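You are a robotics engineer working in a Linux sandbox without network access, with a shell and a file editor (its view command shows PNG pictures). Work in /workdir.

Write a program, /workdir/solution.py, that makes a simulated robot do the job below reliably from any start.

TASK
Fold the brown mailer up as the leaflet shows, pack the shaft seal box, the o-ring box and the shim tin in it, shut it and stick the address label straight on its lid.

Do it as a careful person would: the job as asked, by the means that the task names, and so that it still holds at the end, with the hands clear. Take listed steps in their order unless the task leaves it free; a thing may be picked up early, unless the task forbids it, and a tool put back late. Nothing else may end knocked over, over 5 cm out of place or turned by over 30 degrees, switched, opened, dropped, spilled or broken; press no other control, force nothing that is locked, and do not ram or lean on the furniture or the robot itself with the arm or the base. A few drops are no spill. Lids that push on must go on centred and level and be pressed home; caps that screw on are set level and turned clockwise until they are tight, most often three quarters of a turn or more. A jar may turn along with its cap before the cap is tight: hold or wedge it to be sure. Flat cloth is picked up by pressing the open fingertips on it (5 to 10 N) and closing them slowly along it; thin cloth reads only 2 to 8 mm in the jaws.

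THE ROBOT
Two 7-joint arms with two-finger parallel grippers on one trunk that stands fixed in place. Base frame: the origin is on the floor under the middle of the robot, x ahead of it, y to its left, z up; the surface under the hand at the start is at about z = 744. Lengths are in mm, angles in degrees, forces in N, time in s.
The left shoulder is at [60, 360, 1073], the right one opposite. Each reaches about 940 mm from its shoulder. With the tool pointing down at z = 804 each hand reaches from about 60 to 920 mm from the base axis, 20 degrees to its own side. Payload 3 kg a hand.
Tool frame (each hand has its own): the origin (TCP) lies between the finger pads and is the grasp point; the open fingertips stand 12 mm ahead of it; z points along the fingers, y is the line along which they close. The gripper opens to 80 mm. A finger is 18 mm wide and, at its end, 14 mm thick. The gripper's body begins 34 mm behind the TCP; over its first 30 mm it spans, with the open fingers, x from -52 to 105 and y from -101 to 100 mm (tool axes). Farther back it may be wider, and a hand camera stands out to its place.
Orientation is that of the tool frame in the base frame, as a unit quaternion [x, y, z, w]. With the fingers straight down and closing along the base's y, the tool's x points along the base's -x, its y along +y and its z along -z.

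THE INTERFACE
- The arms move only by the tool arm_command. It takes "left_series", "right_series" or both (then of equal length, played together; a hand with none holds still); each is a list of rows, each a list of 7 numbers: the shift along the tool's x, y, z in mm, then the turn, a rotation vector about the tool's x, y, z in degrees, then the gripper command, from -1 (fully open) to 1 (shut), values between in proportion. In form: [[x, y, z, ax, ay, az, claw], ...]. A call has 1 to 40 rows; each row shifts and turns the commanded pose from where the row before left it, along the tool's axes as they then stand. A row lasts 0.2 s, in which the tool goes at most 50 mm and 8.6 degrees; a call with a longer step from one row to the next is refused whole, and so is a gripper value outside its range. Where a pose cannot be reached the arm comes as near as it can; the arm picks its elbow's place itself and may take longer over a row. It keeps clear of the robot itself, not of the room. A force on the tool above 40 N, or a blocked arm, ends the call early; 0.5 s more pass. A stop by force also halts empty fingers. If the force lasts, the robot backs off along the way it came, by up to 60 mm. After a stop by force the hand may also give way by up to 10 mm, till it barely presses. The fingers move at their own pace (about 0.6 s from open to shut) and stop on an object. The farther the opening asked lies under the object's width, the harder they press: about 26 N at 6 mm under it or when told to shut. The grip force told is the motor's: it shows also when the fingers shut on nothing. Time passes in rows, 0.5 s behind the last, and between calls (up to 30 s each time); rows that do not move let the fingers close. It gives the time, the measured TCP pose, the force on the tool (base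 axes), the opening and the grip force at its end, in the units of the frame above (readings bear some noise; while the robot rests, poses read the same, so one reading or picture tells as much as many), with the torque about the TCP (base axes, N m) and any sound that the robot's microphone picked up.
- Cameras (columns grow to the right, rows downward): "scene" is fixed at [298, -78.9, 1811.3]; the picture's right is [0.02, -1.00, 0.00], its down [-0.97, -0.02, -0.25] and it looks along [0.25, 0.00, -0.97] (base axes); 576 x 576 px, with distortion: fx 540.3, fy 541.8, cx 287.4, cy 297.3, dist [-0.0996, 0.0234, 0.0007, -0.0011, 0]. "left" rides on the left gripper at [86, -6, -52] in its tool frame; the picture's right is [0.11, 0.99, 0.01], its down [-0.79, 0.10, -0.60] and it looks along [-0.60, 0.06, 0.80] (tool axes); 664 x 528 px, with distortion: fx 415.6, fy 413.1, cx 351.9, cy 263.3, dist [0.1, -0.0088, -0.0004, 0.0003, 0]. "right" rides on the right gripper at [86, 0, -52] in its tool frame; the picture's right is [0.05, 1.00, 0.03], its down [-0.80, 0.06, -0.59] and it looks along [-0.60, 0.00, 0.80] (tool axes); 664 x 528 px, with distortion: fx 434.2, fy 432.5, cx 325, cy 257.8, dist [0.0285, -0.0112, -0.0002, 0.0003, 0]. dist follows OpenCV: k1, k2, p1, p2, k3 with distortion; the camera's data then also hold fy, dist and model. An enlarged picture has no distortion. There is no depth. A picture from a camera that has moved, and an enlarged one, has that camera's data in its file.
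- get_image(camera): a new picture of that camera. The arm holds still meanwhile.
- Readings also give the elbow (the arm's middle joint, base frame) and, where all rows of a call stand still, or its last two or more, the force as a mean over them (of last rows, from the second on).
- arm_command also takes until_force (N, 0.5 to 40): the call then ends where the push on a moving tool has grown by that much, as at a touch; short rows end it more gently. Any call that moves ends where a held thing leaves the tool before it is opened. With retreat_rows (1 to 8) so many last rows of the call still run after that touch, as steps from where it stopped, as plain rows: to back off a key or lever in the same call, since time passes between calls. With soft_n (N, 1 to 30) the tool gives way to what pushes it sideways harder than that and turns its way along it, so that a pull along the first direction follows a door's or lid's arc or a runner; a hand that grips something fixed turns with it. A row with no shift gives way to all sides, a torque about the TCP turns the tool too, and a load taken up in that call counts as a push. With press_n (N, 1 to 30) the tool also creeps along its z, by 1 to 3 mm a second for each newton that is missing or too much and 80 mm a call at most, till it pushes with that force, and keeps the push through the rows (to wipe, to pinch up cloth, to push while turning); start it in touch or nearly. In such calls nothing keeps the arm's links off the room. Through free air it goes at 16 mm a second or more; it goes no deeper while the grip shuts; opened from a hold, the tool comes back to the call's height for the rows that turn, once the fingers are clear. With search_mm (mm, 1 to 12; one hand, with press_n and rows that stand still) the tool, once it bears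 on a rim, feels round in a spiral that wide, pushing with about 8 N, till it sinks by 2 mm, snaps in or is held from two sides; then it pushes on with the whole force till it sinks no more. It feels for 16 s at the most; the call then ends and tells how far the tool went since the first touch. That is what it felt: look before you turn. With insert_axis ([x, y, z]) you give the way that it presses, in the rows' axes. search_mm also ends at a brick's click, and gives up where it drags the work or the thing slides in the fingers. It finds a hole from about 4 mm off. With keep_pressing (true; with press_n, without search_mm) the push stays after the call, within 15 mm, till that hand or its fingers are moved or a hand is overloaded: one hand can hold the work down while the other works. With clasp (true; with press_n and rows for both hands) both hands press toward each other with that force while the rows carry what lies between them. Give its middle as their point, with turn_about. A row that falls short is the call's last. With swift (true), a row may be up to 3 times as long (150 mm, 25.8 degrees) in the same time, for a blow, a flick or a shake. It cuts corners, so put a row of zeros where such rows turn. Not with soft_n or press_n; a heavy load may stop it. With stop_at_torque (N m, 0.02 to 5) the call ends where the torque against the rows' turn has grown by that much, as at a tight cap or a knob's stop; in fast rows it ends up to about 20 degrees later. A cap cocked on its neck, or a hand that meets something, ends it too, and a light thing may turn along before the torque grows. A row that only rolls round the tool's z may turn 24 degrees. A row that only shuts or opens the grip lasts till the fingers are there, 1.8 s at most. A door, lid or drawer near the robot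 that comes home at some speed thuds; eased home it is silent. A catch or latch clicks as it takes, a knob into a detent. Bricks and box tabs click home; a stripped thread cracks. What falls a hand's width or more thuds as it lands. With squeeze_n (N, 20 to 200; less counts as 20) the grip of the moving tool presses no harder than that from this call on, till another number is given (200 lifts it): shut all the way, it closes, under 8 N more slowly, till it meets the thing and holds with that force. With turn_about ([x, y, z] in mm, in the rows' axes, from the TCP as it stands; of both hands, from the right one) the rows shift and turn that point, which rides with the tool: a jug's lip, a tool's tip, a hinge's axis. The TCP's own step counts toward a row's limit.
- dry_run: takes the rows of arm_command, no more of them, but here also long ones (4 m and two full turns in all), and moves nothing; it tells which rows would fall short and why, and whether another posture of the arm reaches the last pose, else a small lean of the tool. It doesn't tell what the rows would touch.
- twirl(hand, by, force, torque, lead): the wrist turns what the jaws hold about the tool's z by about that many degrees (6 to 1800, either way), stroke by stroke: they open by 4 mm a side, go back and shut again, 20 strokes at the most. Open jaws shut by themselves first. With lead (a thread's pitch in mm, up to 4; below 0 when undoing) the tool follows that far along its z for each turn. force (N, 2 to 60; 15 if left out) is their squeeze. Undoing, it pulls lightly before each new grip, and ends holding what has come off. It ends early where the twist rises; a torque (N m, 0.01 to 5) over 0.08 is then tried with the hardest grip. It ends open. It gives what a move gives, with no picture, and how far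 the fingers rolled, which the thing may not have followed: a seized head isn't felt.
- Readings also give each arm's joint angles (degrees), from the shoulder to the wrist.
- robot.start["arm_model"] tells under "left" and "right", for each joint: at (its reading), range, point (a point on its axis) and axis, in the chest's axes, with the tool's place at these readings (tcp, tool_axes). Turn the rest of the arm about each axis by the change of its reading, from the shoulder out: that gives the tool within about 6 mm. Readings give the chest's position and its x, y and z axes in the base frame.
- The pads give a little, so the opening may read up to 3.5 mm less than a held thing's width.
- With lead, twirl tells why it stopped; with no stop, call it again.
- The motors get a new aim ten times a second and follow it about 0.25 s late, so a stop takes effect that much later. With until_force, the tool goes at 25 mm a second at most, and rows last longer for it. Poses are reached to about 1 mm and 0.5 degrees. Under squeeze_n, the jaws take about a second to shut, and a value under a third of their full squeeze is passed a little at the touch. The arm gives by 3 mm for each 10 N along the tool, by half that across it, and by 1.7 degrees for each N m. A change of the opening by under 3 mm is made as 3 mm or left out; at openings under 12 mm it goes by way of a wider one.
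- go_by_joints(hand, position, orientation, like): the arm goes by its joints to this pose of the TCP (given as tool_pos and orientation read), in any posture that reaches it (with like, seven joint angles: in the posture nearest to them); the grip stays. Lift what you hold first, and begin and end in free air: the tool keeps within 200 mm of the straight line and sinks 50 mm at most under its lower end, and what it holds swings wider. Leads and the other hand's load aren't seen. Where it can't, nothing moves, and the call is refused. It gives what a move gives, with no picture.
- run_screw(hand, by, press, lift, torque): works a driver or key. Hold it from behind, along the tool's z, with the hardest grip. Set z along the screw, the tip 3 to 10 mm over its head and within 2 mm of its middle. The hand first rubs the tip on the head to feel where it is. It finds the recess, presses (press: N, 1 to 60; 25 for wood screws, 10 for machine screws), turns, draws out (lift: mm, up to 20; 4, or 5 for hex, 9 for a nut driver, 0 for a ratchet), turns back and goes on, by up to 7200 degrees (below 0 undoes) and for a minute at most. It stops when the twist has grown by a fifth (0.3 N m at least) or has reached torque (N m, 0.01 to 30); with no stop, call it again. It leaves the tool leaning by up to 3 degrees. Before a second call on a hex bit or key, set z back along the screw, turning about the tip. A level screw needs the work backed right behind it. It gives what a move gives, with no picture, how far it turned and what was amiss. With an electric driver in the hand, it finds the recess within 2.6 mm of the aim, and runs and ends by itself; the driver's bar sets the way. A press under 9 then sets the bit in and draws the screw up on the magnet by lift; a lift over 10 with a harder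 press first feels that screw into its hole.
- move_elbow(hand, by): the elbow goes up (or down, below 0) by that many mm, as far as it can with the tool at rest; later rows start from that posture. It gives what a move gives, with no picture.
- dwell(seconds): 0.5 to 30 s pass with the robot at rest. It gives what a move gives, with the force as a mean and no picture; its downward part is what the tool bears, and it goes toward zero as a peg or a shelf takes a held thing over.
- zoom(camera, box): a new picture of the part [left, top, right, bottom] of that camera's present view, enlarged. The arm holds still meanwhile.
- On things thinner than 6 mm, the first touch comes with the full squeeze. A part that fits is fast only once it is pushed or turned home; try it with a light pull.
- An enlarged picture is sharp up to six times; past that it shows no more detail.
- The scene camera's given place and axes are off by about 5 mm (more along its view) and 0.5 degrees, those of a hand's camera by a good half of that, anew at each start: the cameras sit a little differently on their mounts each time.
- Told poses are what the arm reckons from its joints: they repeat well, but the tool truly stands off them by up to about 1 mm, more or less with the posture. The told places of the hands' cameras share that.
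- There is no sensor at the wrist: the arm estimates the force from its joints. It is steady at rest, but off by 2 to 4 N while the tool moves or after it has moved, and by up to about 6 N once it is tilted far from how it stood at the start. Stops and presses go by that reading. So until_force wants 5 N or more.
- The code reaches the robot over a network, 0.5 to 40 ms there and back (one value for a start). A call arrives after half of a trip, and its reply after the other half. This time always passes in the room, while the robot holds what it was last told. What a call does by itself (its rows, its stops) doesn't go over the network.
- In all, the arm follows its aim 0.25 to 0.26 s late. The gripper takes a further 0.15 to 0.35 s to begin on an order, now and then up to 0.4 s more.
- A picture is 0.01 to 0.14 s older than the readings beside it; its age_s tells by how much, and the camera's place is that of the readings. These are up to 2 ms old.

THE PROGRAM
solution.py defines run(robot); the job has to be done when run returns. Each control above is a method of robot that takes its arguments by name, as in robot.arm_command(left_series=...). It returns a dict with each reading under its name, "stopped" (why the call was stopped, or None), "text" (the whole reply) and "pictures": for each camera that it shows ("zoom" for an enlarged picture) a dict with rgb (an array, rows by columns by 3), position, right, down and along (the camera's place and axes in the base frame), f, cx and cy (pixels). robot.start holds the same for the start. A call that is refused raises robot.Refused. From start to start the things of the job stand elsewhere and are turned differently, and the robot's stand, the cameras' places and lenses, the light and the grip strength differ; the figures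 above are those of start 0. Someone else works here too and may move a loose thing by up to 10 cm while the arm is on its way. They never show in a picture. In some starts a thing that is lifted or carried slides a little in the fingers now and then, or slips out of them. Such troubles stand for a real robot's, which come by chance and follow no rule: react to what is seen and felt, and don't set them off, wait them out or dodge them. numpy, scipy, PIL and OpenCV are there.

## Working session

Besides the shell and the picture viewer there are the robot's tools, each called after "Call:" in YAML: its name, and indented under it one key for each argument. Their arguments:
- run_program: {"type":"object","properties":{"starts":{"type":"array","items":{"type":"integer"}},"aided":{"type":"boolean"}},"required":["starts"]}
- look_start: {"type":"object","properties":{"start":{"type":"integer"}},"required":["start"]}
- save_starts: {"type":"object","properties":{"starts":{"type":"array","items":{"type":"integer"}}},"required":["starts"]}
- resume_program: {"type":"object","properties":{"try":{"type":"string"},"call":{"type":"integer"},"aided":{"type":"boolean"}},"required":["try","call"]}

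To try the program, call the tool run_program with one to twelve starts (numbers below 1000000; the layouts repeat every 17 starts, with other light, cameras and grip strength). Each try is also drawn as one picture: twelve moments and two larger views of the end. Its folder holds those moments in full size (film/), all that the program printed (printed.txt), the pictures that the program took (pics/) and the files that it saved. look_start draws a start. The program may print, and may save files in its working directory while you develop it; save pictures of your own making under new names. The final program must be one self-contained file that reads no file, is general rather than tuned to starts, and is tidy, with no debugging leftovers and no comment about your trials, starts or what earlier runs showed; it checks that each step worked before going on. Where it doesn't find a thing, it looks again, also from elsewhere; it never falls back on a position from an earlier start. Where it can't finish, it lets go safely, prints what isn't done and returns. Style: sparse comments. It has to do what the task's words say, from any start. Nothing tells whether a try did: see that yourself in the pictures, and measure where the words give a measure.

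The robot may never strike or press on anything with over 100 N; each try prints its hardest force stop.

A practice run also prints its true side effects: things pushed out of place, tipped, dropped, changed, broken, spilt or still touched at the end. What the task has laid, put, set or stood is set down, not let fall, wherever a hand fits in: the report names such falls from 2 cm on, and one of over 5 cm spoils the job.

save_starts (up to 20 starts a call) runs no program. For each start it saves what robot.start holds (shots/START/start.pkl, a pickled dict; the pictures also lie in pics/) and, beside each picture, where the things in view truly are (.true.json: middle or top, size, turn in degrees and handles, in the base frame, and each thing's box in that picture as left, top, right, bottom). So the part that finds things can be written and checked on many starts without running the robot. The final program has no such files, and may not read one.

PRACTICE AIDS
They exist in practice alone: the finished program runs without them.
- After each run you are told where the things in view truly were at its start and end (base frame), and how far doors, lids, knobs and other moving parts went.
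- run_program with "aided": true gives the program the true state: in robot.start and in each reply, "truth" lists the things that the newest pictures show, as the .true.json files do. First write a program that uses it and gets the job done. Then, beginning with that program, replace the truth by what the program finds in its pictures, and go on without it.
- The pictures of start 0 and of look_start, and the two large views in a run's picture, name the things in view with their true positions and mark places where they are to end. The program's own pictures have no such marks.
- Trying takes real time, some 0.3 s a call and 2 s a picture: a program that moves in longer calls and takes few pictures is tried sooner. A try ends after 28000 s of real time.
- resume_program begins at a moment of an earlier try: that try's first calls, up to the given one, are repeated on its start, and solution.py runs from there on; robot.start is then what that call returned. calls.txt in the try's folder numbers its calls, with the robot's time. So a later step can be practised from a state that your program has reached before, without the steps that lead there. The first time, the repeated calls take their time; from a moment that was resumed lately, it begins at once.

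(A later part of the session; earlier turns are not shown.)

```bash
cd /workdir && cat src/b_arms.py
```

```text
# ---------------------------------------------------------------- the arms

HAND_BALLS = np.array([(0, y, -56, 22) for y in np.linspace(-81, 81, 7)]
                      + [(0, y, -76, 29) for y in np.linspace(-72, 72, 5)]
                      + [(97, -5, -62, 22), (97, 5, -62, 22), (60, 0, -84, 14), (-38, 0, -64, 21), (0, 0, -135, 48)])
FINGER_BALLS = np.array([(0, s * y, z, r) for s in (1, -1) for y, z, r in ((8, 3, 9), (10, -10, 11), (12, -25, 13))])


def hand_balls(tools, gap):
    balls = np.vstack([FINGER_BALLS + np.sign(FINGER_BALLS) * [0, gap / 2, 0, 0], HAND_BALLS])
    centres = balls[:, :3] @ tools[:, :3, :3].transpose(0, 2, 1) + tools[:, None, :3, 3]
    return np.dstack([centres, np.tile(balls[:, 3], (len(tools), 1))])


def clearance(balls, body):
    """For each set of balls (x, y, z, radius), its distance from a list of placed slabs."""
    least = np.full(len(balls), 999.0)
    for slab, T in body:
        least = np.minimum(least, (slab.distance(apply(inv(T), balls[..., :3])) - balls[..., 3]).min(1))
    return least


def apart(a, b):
    squares = ((a[..., :3] ** 2).sum(-1)[:, :, None] + (b[..., :3] ** 2).sum(-1)[:, None]
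               - 2 * a[..., :3] @ b[..., :3].transpose(0, 2, 1))
    return (np.sqrt(squares.clip(0)) - a[:, :, None, 3] - b[:, None, :, 3]).min((1, 2))


class Chain:
    """One arm's kinematics, for many postures at once."""

    EASY = np.array([-18, 50, 57, 128, -65, 50, 10.0])
    PULL = np.array([0.05, 0.4, 0.4, 0.05, 0.3, 0.2, 0.03])
    ROOMY = np.array([16, 34, 16, 16, 16, 18, 16])

    def __init__(self, start, name):
        model = start["arm_model"][name]
        chest = pose(start["chest position"], Rotation.from_matrix(np.transpose(start["chest axes"])).as_matrix())
        self.zero = np.array(model["at"])
        self.low, self.high = np.transpose(model["range"])
        self.least = np.maximum(self.low, [-180, 0, -180, 42, -180, 0, -165])  # shoulder, elbow and wrist flip over
        self.most = self.high - [0, 0, 0, 12, 0, 0, 0]  # the forearm nears the shoulder before the elbow's stop
        self.points, self.axes = apply(chest, model["point"]), unit(model["axis"]) @ chest[:3, :3].T
        self.tool = chest @ pose(model["tcp"], Rotation.from_matrix(np.transpose(model["tool_axes"])).as_matrix())
        self.shoulder = self.balls(self.EASY[None], 0)[:, len(HAND_BALLS) + len(FINGER_BALLS):][:, :3]

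    def forward(self, q):
        turns = Rotation.from_rotvec(((q - self.zero)[..., None] * self.axes).reshape(-1, 3), degrees=True)
        turns = turns.as_matrix().reshape(-1, 7, 3, 3)
        T, points, axes = np.tile(np.eye(4), (len(q), 1, 1)), [], []
        for j in range(7):
            points.append(T[:, :3, :3] @ self.points[j] + T[:, :3, 3])
            axes.append(T[:, :3, :3] @ self.axes[j])
            T[:, :3, :3] = T[:, :3, :3] @ turns[:, j]
            T[:, :3, 3] = points[j] - T[:, :3, :3] @ self.points[j]
        return T @ self.tool, np.stack(points, 1), np.stack(axes, 1)

    def solve(self, goals, q=None, rounds=45):
        """Joint angles for the poses, and by how much they miss. Many rounds also ease the posture."""
        goals = np.asarray(goals)
        q = np.tile(self.EASY if q is None else q, (len(goals), 1))
        for left in range(rounds, 0, -1):
            T, points, axes = self.forward(q)
            twist = Rotation.from_matrix(goals[:, :3, :3] @ T[:, :3, :3].transpose(0, 2, 1)).as_rotvec()
            error = np.c_[(goals[:, :3, 3] - T[:, :3, 3]) / 300, twist][..., None]
            Jt = np.dstack([np.cross(axes, T[:, None, :3, 3] - points) / 300, axes])
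            J = Jt.transpose(0, 2, 1)
            ease = self.PULL * (self.EASY - q) + 4 * (q.clip(self.least + 22, self.high - 22) - q)
            ease = np.radians(ease)[..., None] * 0.2 * (left > 6)
            change = np.degrees(ease + Jt @ np.linalg.solve(J @ Jt + 1e-3 * np.eye(6), error - J @ ease))[..., 0]
            q = (q + change * 20 / np.abs(change).max(1, keepdims=True).clip(20)).clip(self.low, self.high)
        return q, 300 * np.linalg.norm(error, axis=(1, 2))

    def follow(self, q, path):
        """Joint angles along the path, by how much they miss, and the rows at which the elbow has to swing."""
        angles, misses, pauses, limits = [], [], [], self.ROOMY
        for row, T in enumerate(path):
            (q,), (miss,) = self.solve([T], q, 3)
            cramped = self.margins(q) < limits
            if cramped.any():
                (eased,), (error,) = self.solve([T], q, 30)
                if (self.margins(eased) - self.margins(q))[cramped].max() > 3:
                    q, miss = eased, error
                    pauses.append(row)
                limits = np.minimum(self.ROOMY, self.margins(q) - 2)
            angles.append(q)
            misses.append(miss)
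        return np.array(angles), np.array(misses), pauses

    def curve(self, q, a, b):
        """Poses between a, which is near the posture q, and b as the joints turn evenly."""
        ends = self.solve([a], q, 6)[0][0], self.solve([b], rounds=20)[0][0]
        return self.forward(np.linspace(*ends, 6)[1:-1])[0]

    def margins(self, q):
        return np.minimum(q - self.least, self.most - q) * [1, 1, 1, 2, 1, 1, 1]

    def slack(self, q):
        return self.margins(q).min(-1)

    def balls(self, q, gap, tools=None):
        T, P, A = self.forward(q)
        T = T if tools is None else np.asarray(tools)
        z = T[:, :3, 2]
        forearm = A[:, 4] * np.sign((A[:, 4] * (P[:, 4] - P[:, 3])).sum(1, keepdims=True))
        links = ((P[:, 0] - 200 * Z, P[:, 0], 70, 3), (P[:, 1], P[:, 2], 66, 5), (P[:, 3], P[:, 3], 68, 1),
                 (P[:, 4] - 384 * forearm, P[:, 4], 60, 8), (P[:, 4] - 30 * A[:, 5], P[:, 4] + 30 * A[:, 5], 60, 2),
                 (T[:, :3, 3] - 242 * z, T[:, :3, 3] - 162 * z, 50, 3))
        arm = [np.dstack([np.linspace(a, b, n, axis=1), np.full((len(q), n), r)]) for a, b, r, n in links]
        return np.concatenate([hand_balls(T, gap)] + arm, 1)


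class Arms:
    """Moves the hands along poses, clear of each other and of the hard things in `fixtures`."""

    def __init__(self, robot):
        self.robot, self.reading = robot, robot.start
        self.chain = {h: Chain(robot.start, h) for h in HANDS}
        self.aim = {h: self.at(h) for h in HANDS}
        self.gap = {h: min(self.width(h), 80) for h in HANDS}
        self.fixtures = {"stand": (block(330, 1000, -60, 0, 50), pose(self.chain["left"].points[0] * Z - 333 * Z))}
        self.table = 760
        self.heard = ""

    def at(self, h):
        return pose(self.reading[h + "_tool_pos"], Rotation.from_quat(self.reading[h + "_orientation"]).as_matrix())

    def joints(self, h):
        return np.array(self.reading[h + "_joint angles"], float)

    def width(self, h):
        return self.reading[h + "_grip_width"]

    def balls(self, h):
        return self.chain[h].balls(self.joints(h)[None], self.width(h), [self.at(h)])

    def room(self, h, balls, body):
        return np.minimum(apart(balls, self.balls(OTHER[h])), clearance(balls, [*self.fixtures.values(), *body]))

    def sweep(self, paths):
        """Each arm's balls along the paths, and the room left at each step."""
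        balls = {h: self.balls(h) for h in HANDS}
        for h, path in paths.items():
            balls[h] = self.chain[h].balls(self.chain[h].follow(self.joints(h), path)[0], self.gap[h], path)
        room = apart(*balls.values())
        for h in paths:
            room = np.minimum(room, clearance(balls[h], self.fixtures.values()))
        return balls, room

    def split(self, ways, mm, deg):
        """Cuts ways of equal length into rows, the hands keeping time."""
        paths = {h: [self.aim[h]] for h in ways}
        count = len(next(iter(ways.values())))
        for i, (far, wide) in enumerate(zip(np.broadcast_to(mm, count), np.broadcast_to(deg, count))):
            steps = {h: np.concatenate(step(paths[h][-1], ways[h][i])) for h in ways}
            n = int(1 + max(max(np.linalg.norm(d[:3]) / far, np.linalg.norm(d[3:]) / wide) for d in steps.values()))
            for h, path in paths.items():
                path += [path[-1] @ nudge(steps[h] * (k + 1) / n) for k in range(n)]
        return {h: path[1:] for h, path in paths.items()}

    def move(self, ways, mm=45, deg=8, gap=None, rest=0, **options):
        if gap is not None:
            self.gap.update({h: float(np.clip(gap, 0, 80)) for h in ways})
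        paths = self.split(ways, mm, deg)
        balls, room = self.sweep({h: [self.aim[h]] + path for h, path in paths.items()})
        if room.min() < min(-12, room[0] - 4):
            raise Trouble("an arm has no room to move")
        low = np.min([(balls[h][..., 2] - balls[h][..., 3]).min(1) for h in paths], 0) - self.table
        tight = (np.minimum(room[1:], room[:-1]) < 35) | (low[1:] < 12)
        paths = self.split(paths, np.where(tight, 16, 49), np.where(tight, 4.1, 8.5))
        paths = {h: path + path[-1:] * rest for h, path in paths.items()}
        intended, stops = dict(self.aim), 0
        while any(paths.values()):
            count = min([self.prepare(h, path[:40]) for h, path in paths.items()])
            done = self.play({h: path[:count] for h, path in paths.items()}, options)
            intended.update({h: path[done - 1] for h, path in paths.items() if h in ways})
            paths = {h: path[done:] for h, path in paths.items()}
            if self.reading["stopped"]:
                stops += 1
                require(stops < 4 and not re.search("other arm|outside", self.reading["stopped"]), "an arm is blocked")
                if stops > 1 and "robot's body" in self.reading["stopped"]:
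                    raise OutOfReach("an arm is too near the robot's body")
                # A stop slackens both hands: creep back to where they were, then go on.
                count = 1 + len(next(iter(paths.values())))
                pace = np.where(np.arange(count) < 3, 2.5, 49)
                paths = self.split({h: [T] + paths[h] if h in ways else [T] * count for h, T in intended.items()},
                                   pace, pace.clip(0, 8.5))

    def prepare(self, h, path):
        """Gets the elbow ready for the path and tells how many of its rows the arm can then follow."""
        _, misses, pauses = self.chain[h].follow(self.joints(h), path)
        if 0 in pauses:
            self.swing_elbow(h, path[0])
        if misses[0] > 25:
            raise OutOfReach("a pose is out of reach")
        return min([row for row in [*pauses, *np.flatnonzero(misses > 25)] if row] + [len(path)])

    def play(self, paths, options):
        """Sends one call and tells how many of its rows are done."""
        def off(h, T):
            return np.abs(np.concatenate(step(self.at(h), T))).max()

        series = {}
        for h, path in paths.items():
            series[h + "_series"] = [np.r_[np.concatenate(step(A, B)), 1 - self.gap[h] / 40].tolist()
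                                     for A, B in zip([self.aim[h]] + path, path)]
        self.note(self.robot.arm_command(**series, **options))
        if self.reading["stopped"]:
            row = re.search(r"row (\d+)", self.reading["stopped"])
            return min(max(1, int(row[1]) - 1), len(path)) if row else len(path)
        short = [h for h in paths if h + " hand out of reach" in self.reading["text"]]
        self.aim.update({h: self.at(h) if h in short else path[-1] for h, path in paths.items()})
        if any(off(h, paths[h][-1]) > 8 for h in short):
            raise OutOfReach("a pose was out of reach")
        return len(path)

    def note(self, reading):
        self.reading = reading
        self.heard += reading.get("heard") or ""
        if reading["stopped"]:
            self.aim = {h: self.at(h) for h in HANDS}

    def go(self, h, way=None, **how):
        way = self.aim[h] if way is None else way
        self.move({h: np.reshape(way, (-1, 4, 4))}, **how)

    def feel(self, tools):
        """Presses the fingertips on a surface that they should just touch, and tells how much higher it is."""
        self.move({h: [up(T, 10)] for h, T in tools.items()}, mm=30)
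        self.move({h: [up(T, -5)] for h, T in tools.items()}, mm=3, rest=2)
        return {h: self.at(h)[2, 3] - T[2, 3] for h, T in tools.items()}

    def choose(self, h, ways, gap, body):
        """The first way that is in reach and clear of the body, else the least bad."""
        faults = []
        for way in ways:
            path = [self.aim[h]] + self.split({h: way}, 25, 8)[h]
            q, miss, _ = self.chain[h].follow(self.joints(h), path)
            room = self.room(h, self.chain[h].balls(q, gap, path), body)
            count = 4 * np.arange(len(room))
            wanted = np.minimum(25, np.minimum(room[0] + count, room[-1] + count[::-1]) - 5)
            slack = self.chain[h].slack(q)
            faults.append(max((wanted - room).max(), miss.max() - 5, 2 * (min(8, slack[0]) - slack.min())))
            if faults[-1] <= 0:
                break
        return ways[int(np.argmin(faults))]

    def swing_elbow(self, h, T):
        """Moves the elbow up or down to where it is best for the nearby pose T."""
        chain = self.chain[h]
        postures = np.vstack([chain.solve([T], self.joints(h), rounds)[0] for rounds in (4, 8, 45)])
        start, first, end = chain.forward(postures)[1][:, 3, 2]
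        if np.abs(postures[2] - postures[0]).max() > min(chain.slack(postures[0]) - 12, 14) and (first - start) * (end - start) > 0:
            with suppress(self.robot.Refused):
                self.note(self.robot.move_elbow(hand=h, by=float(end - start)))

    def unwind(self, h, T, body):
        """Goes by the joints to the easiest posture at the pose T, if that is a change and safe; tells if it did."""
        chain, now = self.chain[h], self.joints(h)
        (easy,), (miss,) = chain.solve([T])
        if miss > 2 or chain.slack(easy) < 4 or np.abs(easy - now).max() < 25:
            return False
        balls = chain.balls(np.linspace(now, easy, 15), self.gap[h])
        room = self.room(h, balls, body).clip(max=(balls[..., 2] - balls[..., 3]).min(1) - self.table)
        if room.min() < min(20, room[0] - 2):
            return False
        try:
            self.note(self.robot.go_by_joints(hand=h, position=T[:3, 3].tolist(), like=easy.tolist(),
                                              orientation=Rotation.from_matrix(T[:3, :3]).as_quat().tolist()))
        except self.robot.Refused:
            return False
        require(not self.reading["stopped"], "an arm was stopped")
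        self.aim[h] = T
        return True

    def strain(self, tools, gaps):
        """How awkward each set of hand poses is (0 is easy, 20 is hardly possible), and the arms' balls."""
        cost, balls = 0, {}
        for h, poses in tools.items():
            q, miss = self.chain[h].solve(poses, rounds=30)
            balls[h] = self.chain[h].balls(q, gaps[h], poses)
            cost += ((20 - self.chain[h].slack(q)).clip(0) / 3) ** 2 + 10 * (miss - 1).clip(0, 10)
            cost += ((30 - clearance(balls[h], self.fixtures.values())).clip(0) / 6) ** 2
        if len(balls) > 1:
            cost += ((20 - apart(*balls.values())).clip(0) / 6) ** 2
        return cost, np.concatenate(list(balls.values()), 1)
```

```bash
cd /workdir && sed -n 1,260p src/e_bench.py
```

```text
# ---------------------------------------------------------------- the bench

class Thing:
    """A part or the label: its size and, once it is found, the pose of the middle of its underside."""

    def __init__(self, name, colour, size, spread, period):
        self.name, self.colour, self.spread, self.period = name, colour, spread, period
        self.size = self.usual = np.array(size, float)
        self.T = self.grip = None

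    def outline(self, size, T):
        length, width, height = size
        if self.period:
            return [(block(length, width, 0, height), T)]
        return [(disc(0.87 * width, -0.2, 0), up(T, height))]

    def body(self):
        length, width, height = self.size
        return [(block(length, width, 0, height, 20) if self.period else disc(width, 0, height), self.T)]

    def find(self, views, around, span, behind=(), lift=0.3):
        """Looks for it within `span` of a point of the surface that it lies on; the first view leads."""
        top = self.size[2] * Z
        yaws = np.arange(0, self.period or 1, 10)
        best = 0.5
        for score, guess in search(views[0], self.colour, self.outline(self.size, pose(-top)), around + top,
                                   span, yaws, 2, 8 if self.period else 4, 5):
            x, share, count = fit(views, self.colour, lambda x: self.outline(x[4:], level(*x[:4])),
                                  np.r_[guess[:3] - top, guess[3], self.usual], np.r_[9, 9, lift, 15, self.spread],
                                  (8, 5, 3, 2), behind)
            if score > 0.1 and count > 25 and share > best and (np.abs(x[4:] - self.usual) < 10).all():
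                best, self.T, self.size = share, level(*x[:4]), x[4:]
            if best > 0.75:
                break
        return best > 0.5


class Bench:
    """What is known of the work place, and the ways to look at it and to get about in it."""

    MIDDLE, SPAN = np.array([580.0, 50, 0]), (420, 650)

    def __init__(self, robot):
        self.robot, self.arms = robot, Arms(robot)
        self.mounts = {camera: np.zeros(6) for camera in ("scene", *HANDS)}
        self.white = {}
        self.scene = View("scene", robot.start["pictures"]["scene"], np.zeros(6), np.zeros((0, 4)))
        self.z, self.M, self.table = 744.0, None, None
        self.folds = {name: 0.0 for name in list(PANELS)[1:]}
        self.doubtful = {}  # the ranges of folds that may be far from where they were last seen
        self.parts = [Thing("o-ring box", greenness, (69, 45, 17), (4, 3, 0.7), 180),
                      Thing("shaft seal box", purpleness, (51, 51, 18), (3, 3, 0.7), 90),
                      Thing("shim tin", tinness, (47, 47, 17), (3, 3, 0.7), 0)]
        self.loose, self.carried = list(self.parts), None
        self.label = Thing("address label", paleness, (60, 85, 0.2), (0.7, 0.7, 0.001), 180)

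    def mailer(self):
        return [] if self.M is None else mailer_body(self.M, self.folds)

    def part_bodies(self, but=None):
        return [slab for part in self.loose if part.T is not None and part is not but for slab in part.body()]

    def screens(self):
        return self.mailer() + [self.arms.fixtures["leaflet"]]

    def depth(self, points):
        return apply(inv(self.table), points)[..., 0]

    # Looking

    def view(self, camera, around=None, radius=290):
        if camera == "scene" and around is not None:
            uv = self.scene.project(around + radius * np.vstack([np.eye(3), -X, -Y]) * [1, 1, 0.7])
            side = min(np.ptp(uv, axis=0).max() + 10, self.scene.size.min())
            corner = np.clip((uv.min(0) + uv.max(0) - side) / 2, 0, self.scene.size - side).astype(int)
            box = np.r_[corner, corner + int(side)].tolist()
            picture = self.robot.zoom(camera=camera, box=box)["pictures"]["zoom"]
        else:
            picture = self.robot.get_image(camera=camera)["pictures"][camera]
        view = View(camera, picture, self.mounts[camera], np.vstack([self.arms.balls(h)[0] for h in HANDS]))
        if camera in self.white:
            view.rgb /= self.white[camera]
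        else:
            self.balance(view)
        return view

    def balance(self, view):
        bare = np.array([(x, y, self.z) for x in range(440, 740, 12) for y in range(-250, 600, 12)])
        colour = view.usual_colour(bare[~view.covered(self.mailer(), bare, True)])
        self.white[view.camera] = self.white.get(view.camera, 1) * colour
        view.rgb /= colour

    def overview(self):
        for h in HANDS:
            s = OUTWARD[h]
            self.travel(h, hand((480, 480 * s, 1070), (-0.8, 0.6 * s)))
        self.arms.move({h: [hand((200, 760 * s, 1070), (-0.34, 0.94 * s))] for h, s in OUTWARD.items()})
        view = self.view("scene")
        self.arms.move({h: [hand((480, 480 * s, 1070), (-0.5, 0.87 * s))] for h, s in OUTWARD.items()})
        return view

    def search_mailer(self, view):
        (score, x), = search(view, brownness, mailer_body(pose(), self.folds), self.MIDDLE + (self.z + 1.5) * Z,
                             np.add(self.SPAN, 100), np.arange(-180, 180, 4), 5, 20)
        return level(*x) if score > 0.35 else None

    def fit_mailer(self, views, M, folds):
        names = list(self.folds)

        def build(x):
            return mailer_body(level(x[0], x[1], self.z + 1.5, x[2]), dict(zip(names, x[3:])))

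        spread = [3 if abs(folds[name]) > 3 else 0.6 for name in names]
        x, share, count = fit(views, brownness, build, [*M[:2, 3], yaw_of(M), *folds.values()], [20, 20, 10, *spread],
                              behind=[*self.part_bodies(), *self.arms.fixtures.values()])
        return share * min(1, count / 80), level(x[0], x[1], self.z + 1.5, x[2]), dict(zip(names, x[3:]))

    def explain(self, views, M, doubtful):
        """Fits the mailer as it should be, and again if other angles of the doubtful folds look likelier."""
        first = share, M, folds = self.fit_mailer(views, M, self.folds)
        for name, (low, high) in doubtful.items():
            angle = scan(views, M, folds, name, np.r_[folds[name], np.arange(low, high, 4)])
            if abs(angle - folds[name]) > 5:
                folds = {**folds, name: angle}
        second = first if folds is first[2] else self.fit_mailer(views, M, folds)
        return second if second[0] > share - 0.015 else first

    def look(self):
        """Brings the mailer's pose and folds up to date."""
        views = [self.view(camera, apply(self.M, (0, 60, 0))) for camera in self.mounts]
        fits = [self.explain(views, self.M, self.doubtful)]
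        if fits[0][0] < 0.75:
            views.append(self.view("scene"))
            loose = {name: (angle - 40, angle + 41) for name, angle in self.folds.items() if abs(angle) > 3}
            for start in (fits[0][1], self.search_mailer(views[-1])):
                if start is not None:
                    fits.append(self.explain(views, start, {**loose, **self.doubtful}))
        share, M, folds = max(fits, key=lambda found: found[0])
        if share < 0.45:
            raise Trouble("the mailer is not seen as expected")
        self.M, self.doubtful = M, {}
        self.folds.update(folds)

    def gaze(self, point, camera, lean, distance):
        """A hand pose from which its camera looks at the point."""
        return hand(point, camera, lean * unit(camera), (86 - 0.5 * distance, 0, 0.866 * distance - 52))

    def ready(self, h):
        centre = self.MIDDLE + self.z * Z if self.M is None else apply(self.M, (0, 40, 30))
        return self.gaze(np.r_[max(centre[0], 520), centre[1:]], (-0.2, OUTWARD[h]), 22, 500)

    def stand_back(self):
        for h in HANDS:
            self.travel(h, self.ready(h), 80)

    def survey(self):
        wide = self.overview()
        self.M = self.search_mailer(wide)
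        for h in HANDS:
            if self.M is None:
                self.travel(h, self.gaze(self.MIDDLE + self.z * Z, (0, OUTWARD[h]), -10, 560))
                self.M = self.search_mailer(self.view(h))
                self.travel(h, self.ready(h))
        if self.M is None:
            raise Trouble("the blank is not found")
        self.balance(wide)
        self.calibrate(wide)
        self.table, free = find_table(wide, self.z)
        self.arms.fixtures["leaflet"] = (block(330, 1600, -20, 0, 200),
                                         self.table @ pose(free * X, rot(Y, -54)) @ pose(165 * X))
        self.travel("left", self.gaze((590, 490, self.z), (-0.7, 0.7), -25, 480))
        self.bare = [wide, self.view("left")]
        self.stand_back()
        for part in self.parts:
            if not part.find([wide], self.MIDDLE + self.z * Z, self.SPAN, self.screens()):
                self.hunt(part, 0)
        if not self.label.find([wide], self.MIDDLE + (self.z + 75) * Z, self.SPAN, self.screens()):
            self.hunt(self.label, 75)
        ends = [wide.plan(self.label.T, np.arange(-40, 41, 5), way * np.arange(55, 90, 5))[0] for way in (1, -1)]
        if np.median(ends[0]) > np.median(ends[1]):
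            self.label.T = self.label.T @ level(0, 0, 0, 180)
        self.note_feeder()
        self.first_places = [part.T for part in self.parts]

    def note_feeder(self):
        self.arms.fixtures["feeder"] = (block(122, 122, -75, 2, 50), self.label.T @ pose(39 * Y))
        self.arms.fixtures["label"] = (block(60, 85, -5, 2, 50), self.label.T)

    def calibrate(self, wide):
        """Feels the table's height and fits each camera's offset on its mount to views of the flat blank."""
        centre = apply(self.M, (0, 60, 0))
        self.stand_back()
        views = [wide] + [self.view(camera, centre) for camera in self.mounts]
        for h, s in OUTWARD.items():
            for camera, lean, distance in (((-1, 0), -20, 380), ((0, s), -10, 280), ((0.9, 0.44 * s), -15, 340)):
                self.arms.go(h, self.gaze(centre, camera, lean, distance), rest=1)
                views.append(self.view(h))
            self.travel(h, self.ready(h))

        def mounts(x):
            return dict(zip(self.mounts, x[4:].reshape(3, 6)))

        def adjust(M, leeway):
            x, share, _ = fit(views, brownness, lambda x: mailer_body(level(*x[:4]), {}),
                              np.r_[M[:3, 3], yaw_of(M), np.zeros(18)],
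                              np.r_[20, 20, leeway, 10, np.repeat([6, 0.5, 3, 0.3, 3, 0.3], 3)], (20, 10, 4, 2, 2),
                              mounts=mounts)
            require(share > 0.8, "the views of the blank do not agree")
            self.M, self.mounts = level(*x[:4]), mounts(x)
            self.z = self.arms.table = x[2] - 1.5

        adjust(self.M, 20)
        spot = hand(apply(self.M, (0, 90, 1.5)), (-1, -1))
        self.travel("right", up(spot, 50), 0)
        rise = self.arms.feel({"right": spot})["right"]
        self.arms.go("right", up(spot, 50), mm=10)
        self.travel("right", self.ready("right"), 80)
        adjust(up(self.M, rise), 0.05)

    def hunt(self, thing, height):
        """Looks for a thing all over the table, with one camera after the other."""
        middle = self.MIDDLE + (self.z + height) * Z
        if thing.find([self.overview()], middle, self.SPAN, self.screens()):
            return
        for h, x, y in (("left", -120, 300), ("left", 130, 300), ("left", -50, 0), ("right", -20, -320)):
            self.travel(h, self.gaze(middle + [x, y, 0], (-1, OUTWARD[h]), -20, 400), 80)
            found = thing.find([self.view(h)], middle, self.SPAN, self.screens())
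            self.travel(h, self.ready(h))
            if found:
                return
        raise Trouble(f"the {thing.name} is not found")

    # Getting about

    def travel(self, h, goal, gap=None, mm=45, tries=3):
        """Takes a hand to a pose in free air, round whatever is in the way."""
        arms, body = self.arms, self.mailer() + self.part_bodies()
        gap = arms.gap[h] if gap is None else gap

        def escape():
            return any(arms.unwind(h, T, body) for T in (arms.aim[h], shift(arms.aim[h], 40, 0, 120), self.ready(h)))

        if arms.chain[h].slack(arms.joints(h)) < 0:
            escape()
        start, ways = arms.aim[h], []
        lifts = [(0, 0), (0, 50), (50, 0), (50, 50), (0, 110), (110, 0)]
        lifts += [(z - np.array([start[2, 3], goal[2, 3]])).clip(0)
                  for z in (max(start[2, 3], goal[2, 3]), self.z + 170, self.z + 290)]
        for rise, fall in lifts:
            a, b = up(start, rise), up(goal, fall)
            ways += [[a, b, goal], [a, *arms.chain[h].curve(arms.joints(h), a, b), b, goal]]
        for rise, fall in lifts[-3:]:
            ways += [[shift(start, x, y * OUTWARD[h], rise), shift(goal, x, y * OUTWARD[h], fall), goal]
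                     for x, y in ((60, 0), (-40, 80))]
        ways += [[self.ready(h), goal], [a, self.ready(h), b, goal]]
        ways = [[T for before, T in zip([start] + way, way) if not np.allclose(T, before)] or [goal] for way in ways]
        ways += [[back(start, 50)] + way for way in ways]
        try:
```

```bash
cd /workdir && sed -n 261,500p src/e_bench.py
```

```text
            arms.go(h, arms.choose(h, ways, max(gap, arms.gap[h]), body), gap=gap, mm=mm)
        except OutOfReach:
            if tries == 1 or not escape():
                raise
            self.travel(h, goal, gap, mm, tries - 1)
        arms.swing_elbow(h, goal)
        arms.unwind(h, goal, body)

    def footprint(self, frames):
        points = np.vstack([apply(T, slab.edge[::7]) for slab, T in mailer_body(pose(), self.folds)])
        return np.array([np.c_[apply(M, points), np.zeros(len(points))] for M in frames])

    def rate(self, places, moments):
        """How awkward the moments are with the mailer at each place; the worse places are only rated in part."""
        outline = self.footprint(places)
        floor = np.array([self.depth(apply(M, PANELS["floor"][3].corners)).min() for M in places])
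        cost = ((25 - clearance(outline, self.arms.fixtures.values())).clip(0) / 4) ** 2 + ((20 - floor).clip(0) / 6) ** 2
        cost += 1.5 * sum(clearance(outline, part.body()) < 30 for part in self.loose)
        strain, pending = np.zeros(len(places)), np.ones((len(moments), len(places)), bool)
        while (due := pending & (cost + strain < (cost + strain).min() + 12)).any():
            k = due.sum(1).argmax()
            tools = {h: places[due[k]] @ T for h, T in moments[k][0].items()}
            strain[due[k]] = np.hypot(strain[due[k]], self.arms.strain(tools, moments[k][1])[0])
            pending[k] &= ~due[k]
        return cost + strain

    def best_place(self, moments, places=None):
        if places is None:
            places = [level(x, y, self.z + 1.5, yaw) for x in range(380, 640, 30) for y in range(-110, 340, 30)
                      for yaw in range(-120, -59, 15)] + [self.M]
        places = np.array(places)
        cost = self.rate(places, moments)
        cost += [np.linalg.norm(M[:3, 3] - self.M[:3, 3]) / 100 + (wrap(yaw_of(M) + 90) / 20) ** 2
                 + max(0, M[1, 3] - 220) / 12 - 2 * np.allclose(M, self.M) for M in places]
        return places[cost.argmin()], cost.min()

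    def route(self, goal):
        """Poses along which the mailer slides to the goal, clear of the fixtures and on the table."""
        middle = pose(50 * Y)
        a, b = (self.M @ middle)[:3, 3], (goal @ middle)[:3, 3]
        turn = wrap(yaw_of(goal) - yaw_of(self.M))
        best = (np.inf, None)
        for bulge in [(x, y, 0) for x in range(-90, 91, 30) for y in range(-60, 151, 30)]:
            length = np.linalg.norm(b - a) + 2 * np.linalg.norm(bulge)
            if 0.03 * length > best[0]:
                continue
            frames = [level(*(a + t * (b - a) + np.sin(np.pi * t) * np.array(bulge)),
                            yaw_of(self.M) + turn * t * t * (3 - 2 * t)) @ inv(middle)
                      for t in np.linspace(0, 1, 4 + int(length / 25 + abs(turn) / 6))]
            room = clearance(self.footprint(frames), self.arms.fixtures.values())
            wanted = np.minimum(min(35, room[-1]), room[0] + 4 * np.arange(len(room)))
            brink = 95 - self.depth([apply(M, 50 * Y) for M in frames]).min()
            cost = max(0, (wanted - room).max()) + max(0, brink) + 0.03 * length
            if cost < best[0]:
                best = (cost, frames)
        return np.array(best[1])

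    # Handling the parts

    def grasp(self, part, leans):
        """The easiest grip on a part: its cost, the hand's pose, the part's width and the opening."""
        turns = {180: (0, 180), 90: (0, 90, 180, 270), 0: range(0, 360, 20)}[part.period]
        options = []
        choices = [(turn, lean) for turn in turns for lean in leans]
        tools = np.array([part.T @ hand((part.size[2] - 8) * Z, cs(turn), np.multiply(lean, cs(turn)))
                          for turn, lean in choices])
        for (turn, lean), T, strain in zip(choices, tools, self.arms.strain({"left": up(tools, 80)}, {"left": 80})[0]):
            width = part.size[0 if part.period and turn % 180 else 1]
            awkward = strain + abs(lean) - T[:3, 0] @ [-1.5, 1, 0]
            for play in (16, 9):
                room = clearance(hand_balls(T[None], width + play), self.mailer() + self.part_bodies(part))[0]
                options.append((awkward + max(0, 6 - room) ** 2 - play / 4, T, width, min(80, width + play)))
        return min(options, key=lambda option: option[0])

    def pick(self, part, leans=(0,)):
        """Grips a part, unless the mailer leaves no room for the hand; tells whether it did."""
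        arms, h, still = self.arms, "left", False
        self.travel("right", self.ready("right"), 80)
        for looks_left in (4, 3, 2, 1, 0):
            _, T, width, gap = self.grasp(part, leans)
            if clearance(hand_balls(np.array([T, up(T, 50)]), gap), self.mailer()).min() < -3:
                return False
            if still or not looks_left:
                break
            self.travel(h, up(T, 80), 80)
            was = part.T[:3, 3] * [1, 1, 0] + self.z * Z
            if part.find([self.view(h)], was, (170, 170), self.screens()):
                still = np.linalg.norm(part.T[:3, 3] - was) < 15
            else:
                self.hunt(part, 0)
        self.travel(h, up(T, 80), gap)
        arms.go(h, up(T, 20))
        arms.go(h, T, mm=7)
        arms.go(h, gap=0, rest=6, squeeze_n=20)
        if abs(arms.width(h) + 1.5 - width) > 5:
            raise Trouble(f"the {part.name} is not gripped")
        self.carried, part.grip = part, inv(part.T) @ T
        return True

    def bring(self, way, **how):
        part, width = self.carried, self.arms.width("left")
        self.arms.go("left", way, **how)
        if self.arms.width("left") < width - 6:
            self.release()
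            raise Slipped(f"the {part.name} slipped out")

    def release(self):
        self.arms.go("left", gap=self.arms.width("left") + 9, rest=3, squeeze_n=200)
        self.carried = None

    def set_down(self, goal):
        part = self.carried
        start, end = self.arms.aim["left"], goal @ part.grip
        swept = np.c_[np.linspace(start[:2, 3], end[:2, 3], 20), np.tile([self.z + 60, 45], (20, 1))]
        height = max(start[2, 3], end[2, 3] + (30 if clearance(swept[None], self.mailer())[0] > 0 else 90))
        self.bring([up(T, height - T[2, 3]) for T in (start, end)] + [up(end, 10)], mm=25)
        self.bring(up(end, 0.5), mm=4)
        self.release()
        part.T = goal
        self.arms.go("left", up(end, 70), mm=25)

    def make_room(self, balls, margin):
        """Moves the parts that lie near the balls to free spots on the left."""
        balls = balls.reshape(1, -1, 4)
        unmoved, leans = list(self.loose), (0, 14, -14)
        while blocking := [part for part in unmoved if clearance(balls, part.body())[0] < margin]:
            part = min(blocking, key=lambda part: self.grasp(part, leans)[0])
            unmoved.remove(part)
            if self.pick(part, leans):
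                self.set_down(self.free_spot(part, balls[0], margin))

    def free_spot(self, part, balls, margin):
        spots = np.array([(x, y, self.z) for x in range(320, 800, 20) for y in range(200, 600, 20)])
        spots = spots[self.depth(spots) > 75]
        rings = np.vstack([np.c_[r * np.transpose(cs(np.arange(0, 360, 20))), np.zeros(18)] for r in (35, 70)])
        patch = spots[:, None] + rings
        known = [(Slab([(-60, -60), (60, -60), (60, 60), (-60, 60)], 0, 30, 50), T) for T in self.first_places]
        free = np.zeros(patch.shape[:2], bool)
        for view in self.bare:
            tint = np.log(view.sample(view.rgb, patch))
            plain = (np.abs(tint[..., 1]) < 0.5) & (tint[..., 2] - tint[..., 0] < 0.15)
            free |= view.sees(patch) & (plain | view.covered(known, patch, True))
        cost = 150.0 * (~free).sum(1)
        around = np.c_[spots + 9 * Z, np.full(len(spots), 45)][:, None]
        room = apart(around, balls[None, balls[:, 2] - balls[:, 3] < self.z + 20 + margin])
        cost += 20 * (margin + 5 - room).clip(0) - np.minimum(room, 140) - 0.3 * spots[:, 1]
        cost += 20 * (32 - clearance(around, self.part_bodies(part) + list(self.arms.fixtures.values()))).clip(0)
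        cost += 0.3 * np.linalg.norm(spots - part.T[:3, 3], axis=1)
        for tools in ([hand(spot + 50 * Z, (-1, 1)) for spot in spots],
                      *([pose(t * (spot - part.T[:3, 3])) @ self.arms.aim["left"] for spot in spots] for t in (0.5, 1))):
            cost += 10 * self.arms.strain({"left": tools}, {"left": 80})[0]
        return pose(spots[cost.argmin()], part.T[:3, :3])

    def clear_for(self, route, moments, margin=20):
        hands = [hand_balls((route[-1] @ T)[None], gaps[h])[0] for poses, gaps in moments for h, T in poses.items()]
        outline = self.footprint(route).reshape(-1, 4) + [0, 0, 0, margin - 15]
        shade = [(*apply(route[-1], (x, y, 0)), 100) for x in (-55, 55) for y in range(-20, 161, 45)]
        self.make_room(np.vstack([outline, shade, *hands]), 15)


class Crew:
    """Both hands at work on one side of the mailer: 1 for its right, -1 for its left."""

    def __init__(self, bench, side):
        self.bench, self.side = bench, side
        self.hands = HANDS[::-side]
        self.held = None

    def play(self, script):
        for role, way, how in script:
            if role is None:
                self.bench.look()
                continue
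            how = dict(how)
            frame = self.held if role == HOLDER and self.held is not None else self.bench.M
            way = None if way is None else frame @ mirrored(way, self.side)
            if how.pop("free", False):
                self.held = None
            if how.pop("far", False):
                self.bench.travel(self.hands[role], way[0], **how)
            else:
                self.bench.arms.go(self.hands[role], way, **how)

    def approach(self, grip):
        return key_moments([hold(back(grip, 50), gap=70)], self.side)

    def reach_cost(self, grip):
        return self.bench.rate(self.bench.M[None], self.approach(grip))[0]

    def take(self, grip, script, later=(), press=0, **bent):
        """Takes the mailer at grip() and carries it to where the script and some later moments are easiest."""
        bench, partner = self.bench, Crew(self.bench, -self.side)
        if self.reach_cost(grip()) > partner.reach_cost(grip()) + 16:
            partner.take(grip, [], self.approach(grip()), **bent)
            partner.play(leave(partner.grip))
            bench.doubtful.update({name: (60, 95) for name in bent})
        moments = key_moments([hold(grip(), gap=0)] + script, self.side)
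        place, _ = bench.best_place([*moments, *self.approach(grip()), *later])
        bench.clear_for(bench.route(place), moments)
        self.carry(grip, place)
        bench.folds.update(bent)
        self.play([hold(up(self.grip, -press)), LOOK])

    def carry(self, grip, place):
        bench, holder = self.bench, self.hands[HOLDER]
        self.rest(WORKER)
        self.play([hold(back(grip(), 50), gap=70, far=True), LOOK])
        self.grip, self.front = grip(), bench.folds["front"]
        self.play([hold([back(self.grip, 50), self.grip], mm=25), hold(gap=0, rest=3)])
        if not 1 < bench.arms.width(holder) < 14:
            raise Trouble("the mailer's wall is not gripped")
        self.held = bench.M
        if np.abs(np.concatenate(step(bench.M, place))).max() > 5:
            tools = bench.route(place) @ mirrored(self.grip, self.side)
            bench.arms.go(holder, [*up(tools, 3), tools[-1]], mm=12, deg=3)
            self.held = bench.M = place
            self.rest(WORKER)

    def rest(self, role):
        self.bench.travel(self.hands[role], self.bench.ready(self.hands[role]), 80)

    @contextmanager
    def folding(self, expected):
        """Afterwards, stands back and measures the folds; `expected` gives each one's usual angle and its range."""
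        try:
            yield
        finally:
            self.bench.doubtful.update({name: angles[1:] for name, angles in expected.items() if angles[1:]})
        self.bench.folds.update({name: angles[0] for name, angles in expected.items()})
        for role in (WORKER, HOLDER)[:1 if self.held is not None else 2]:
            self.rest(role)
        self.bench.look()
```

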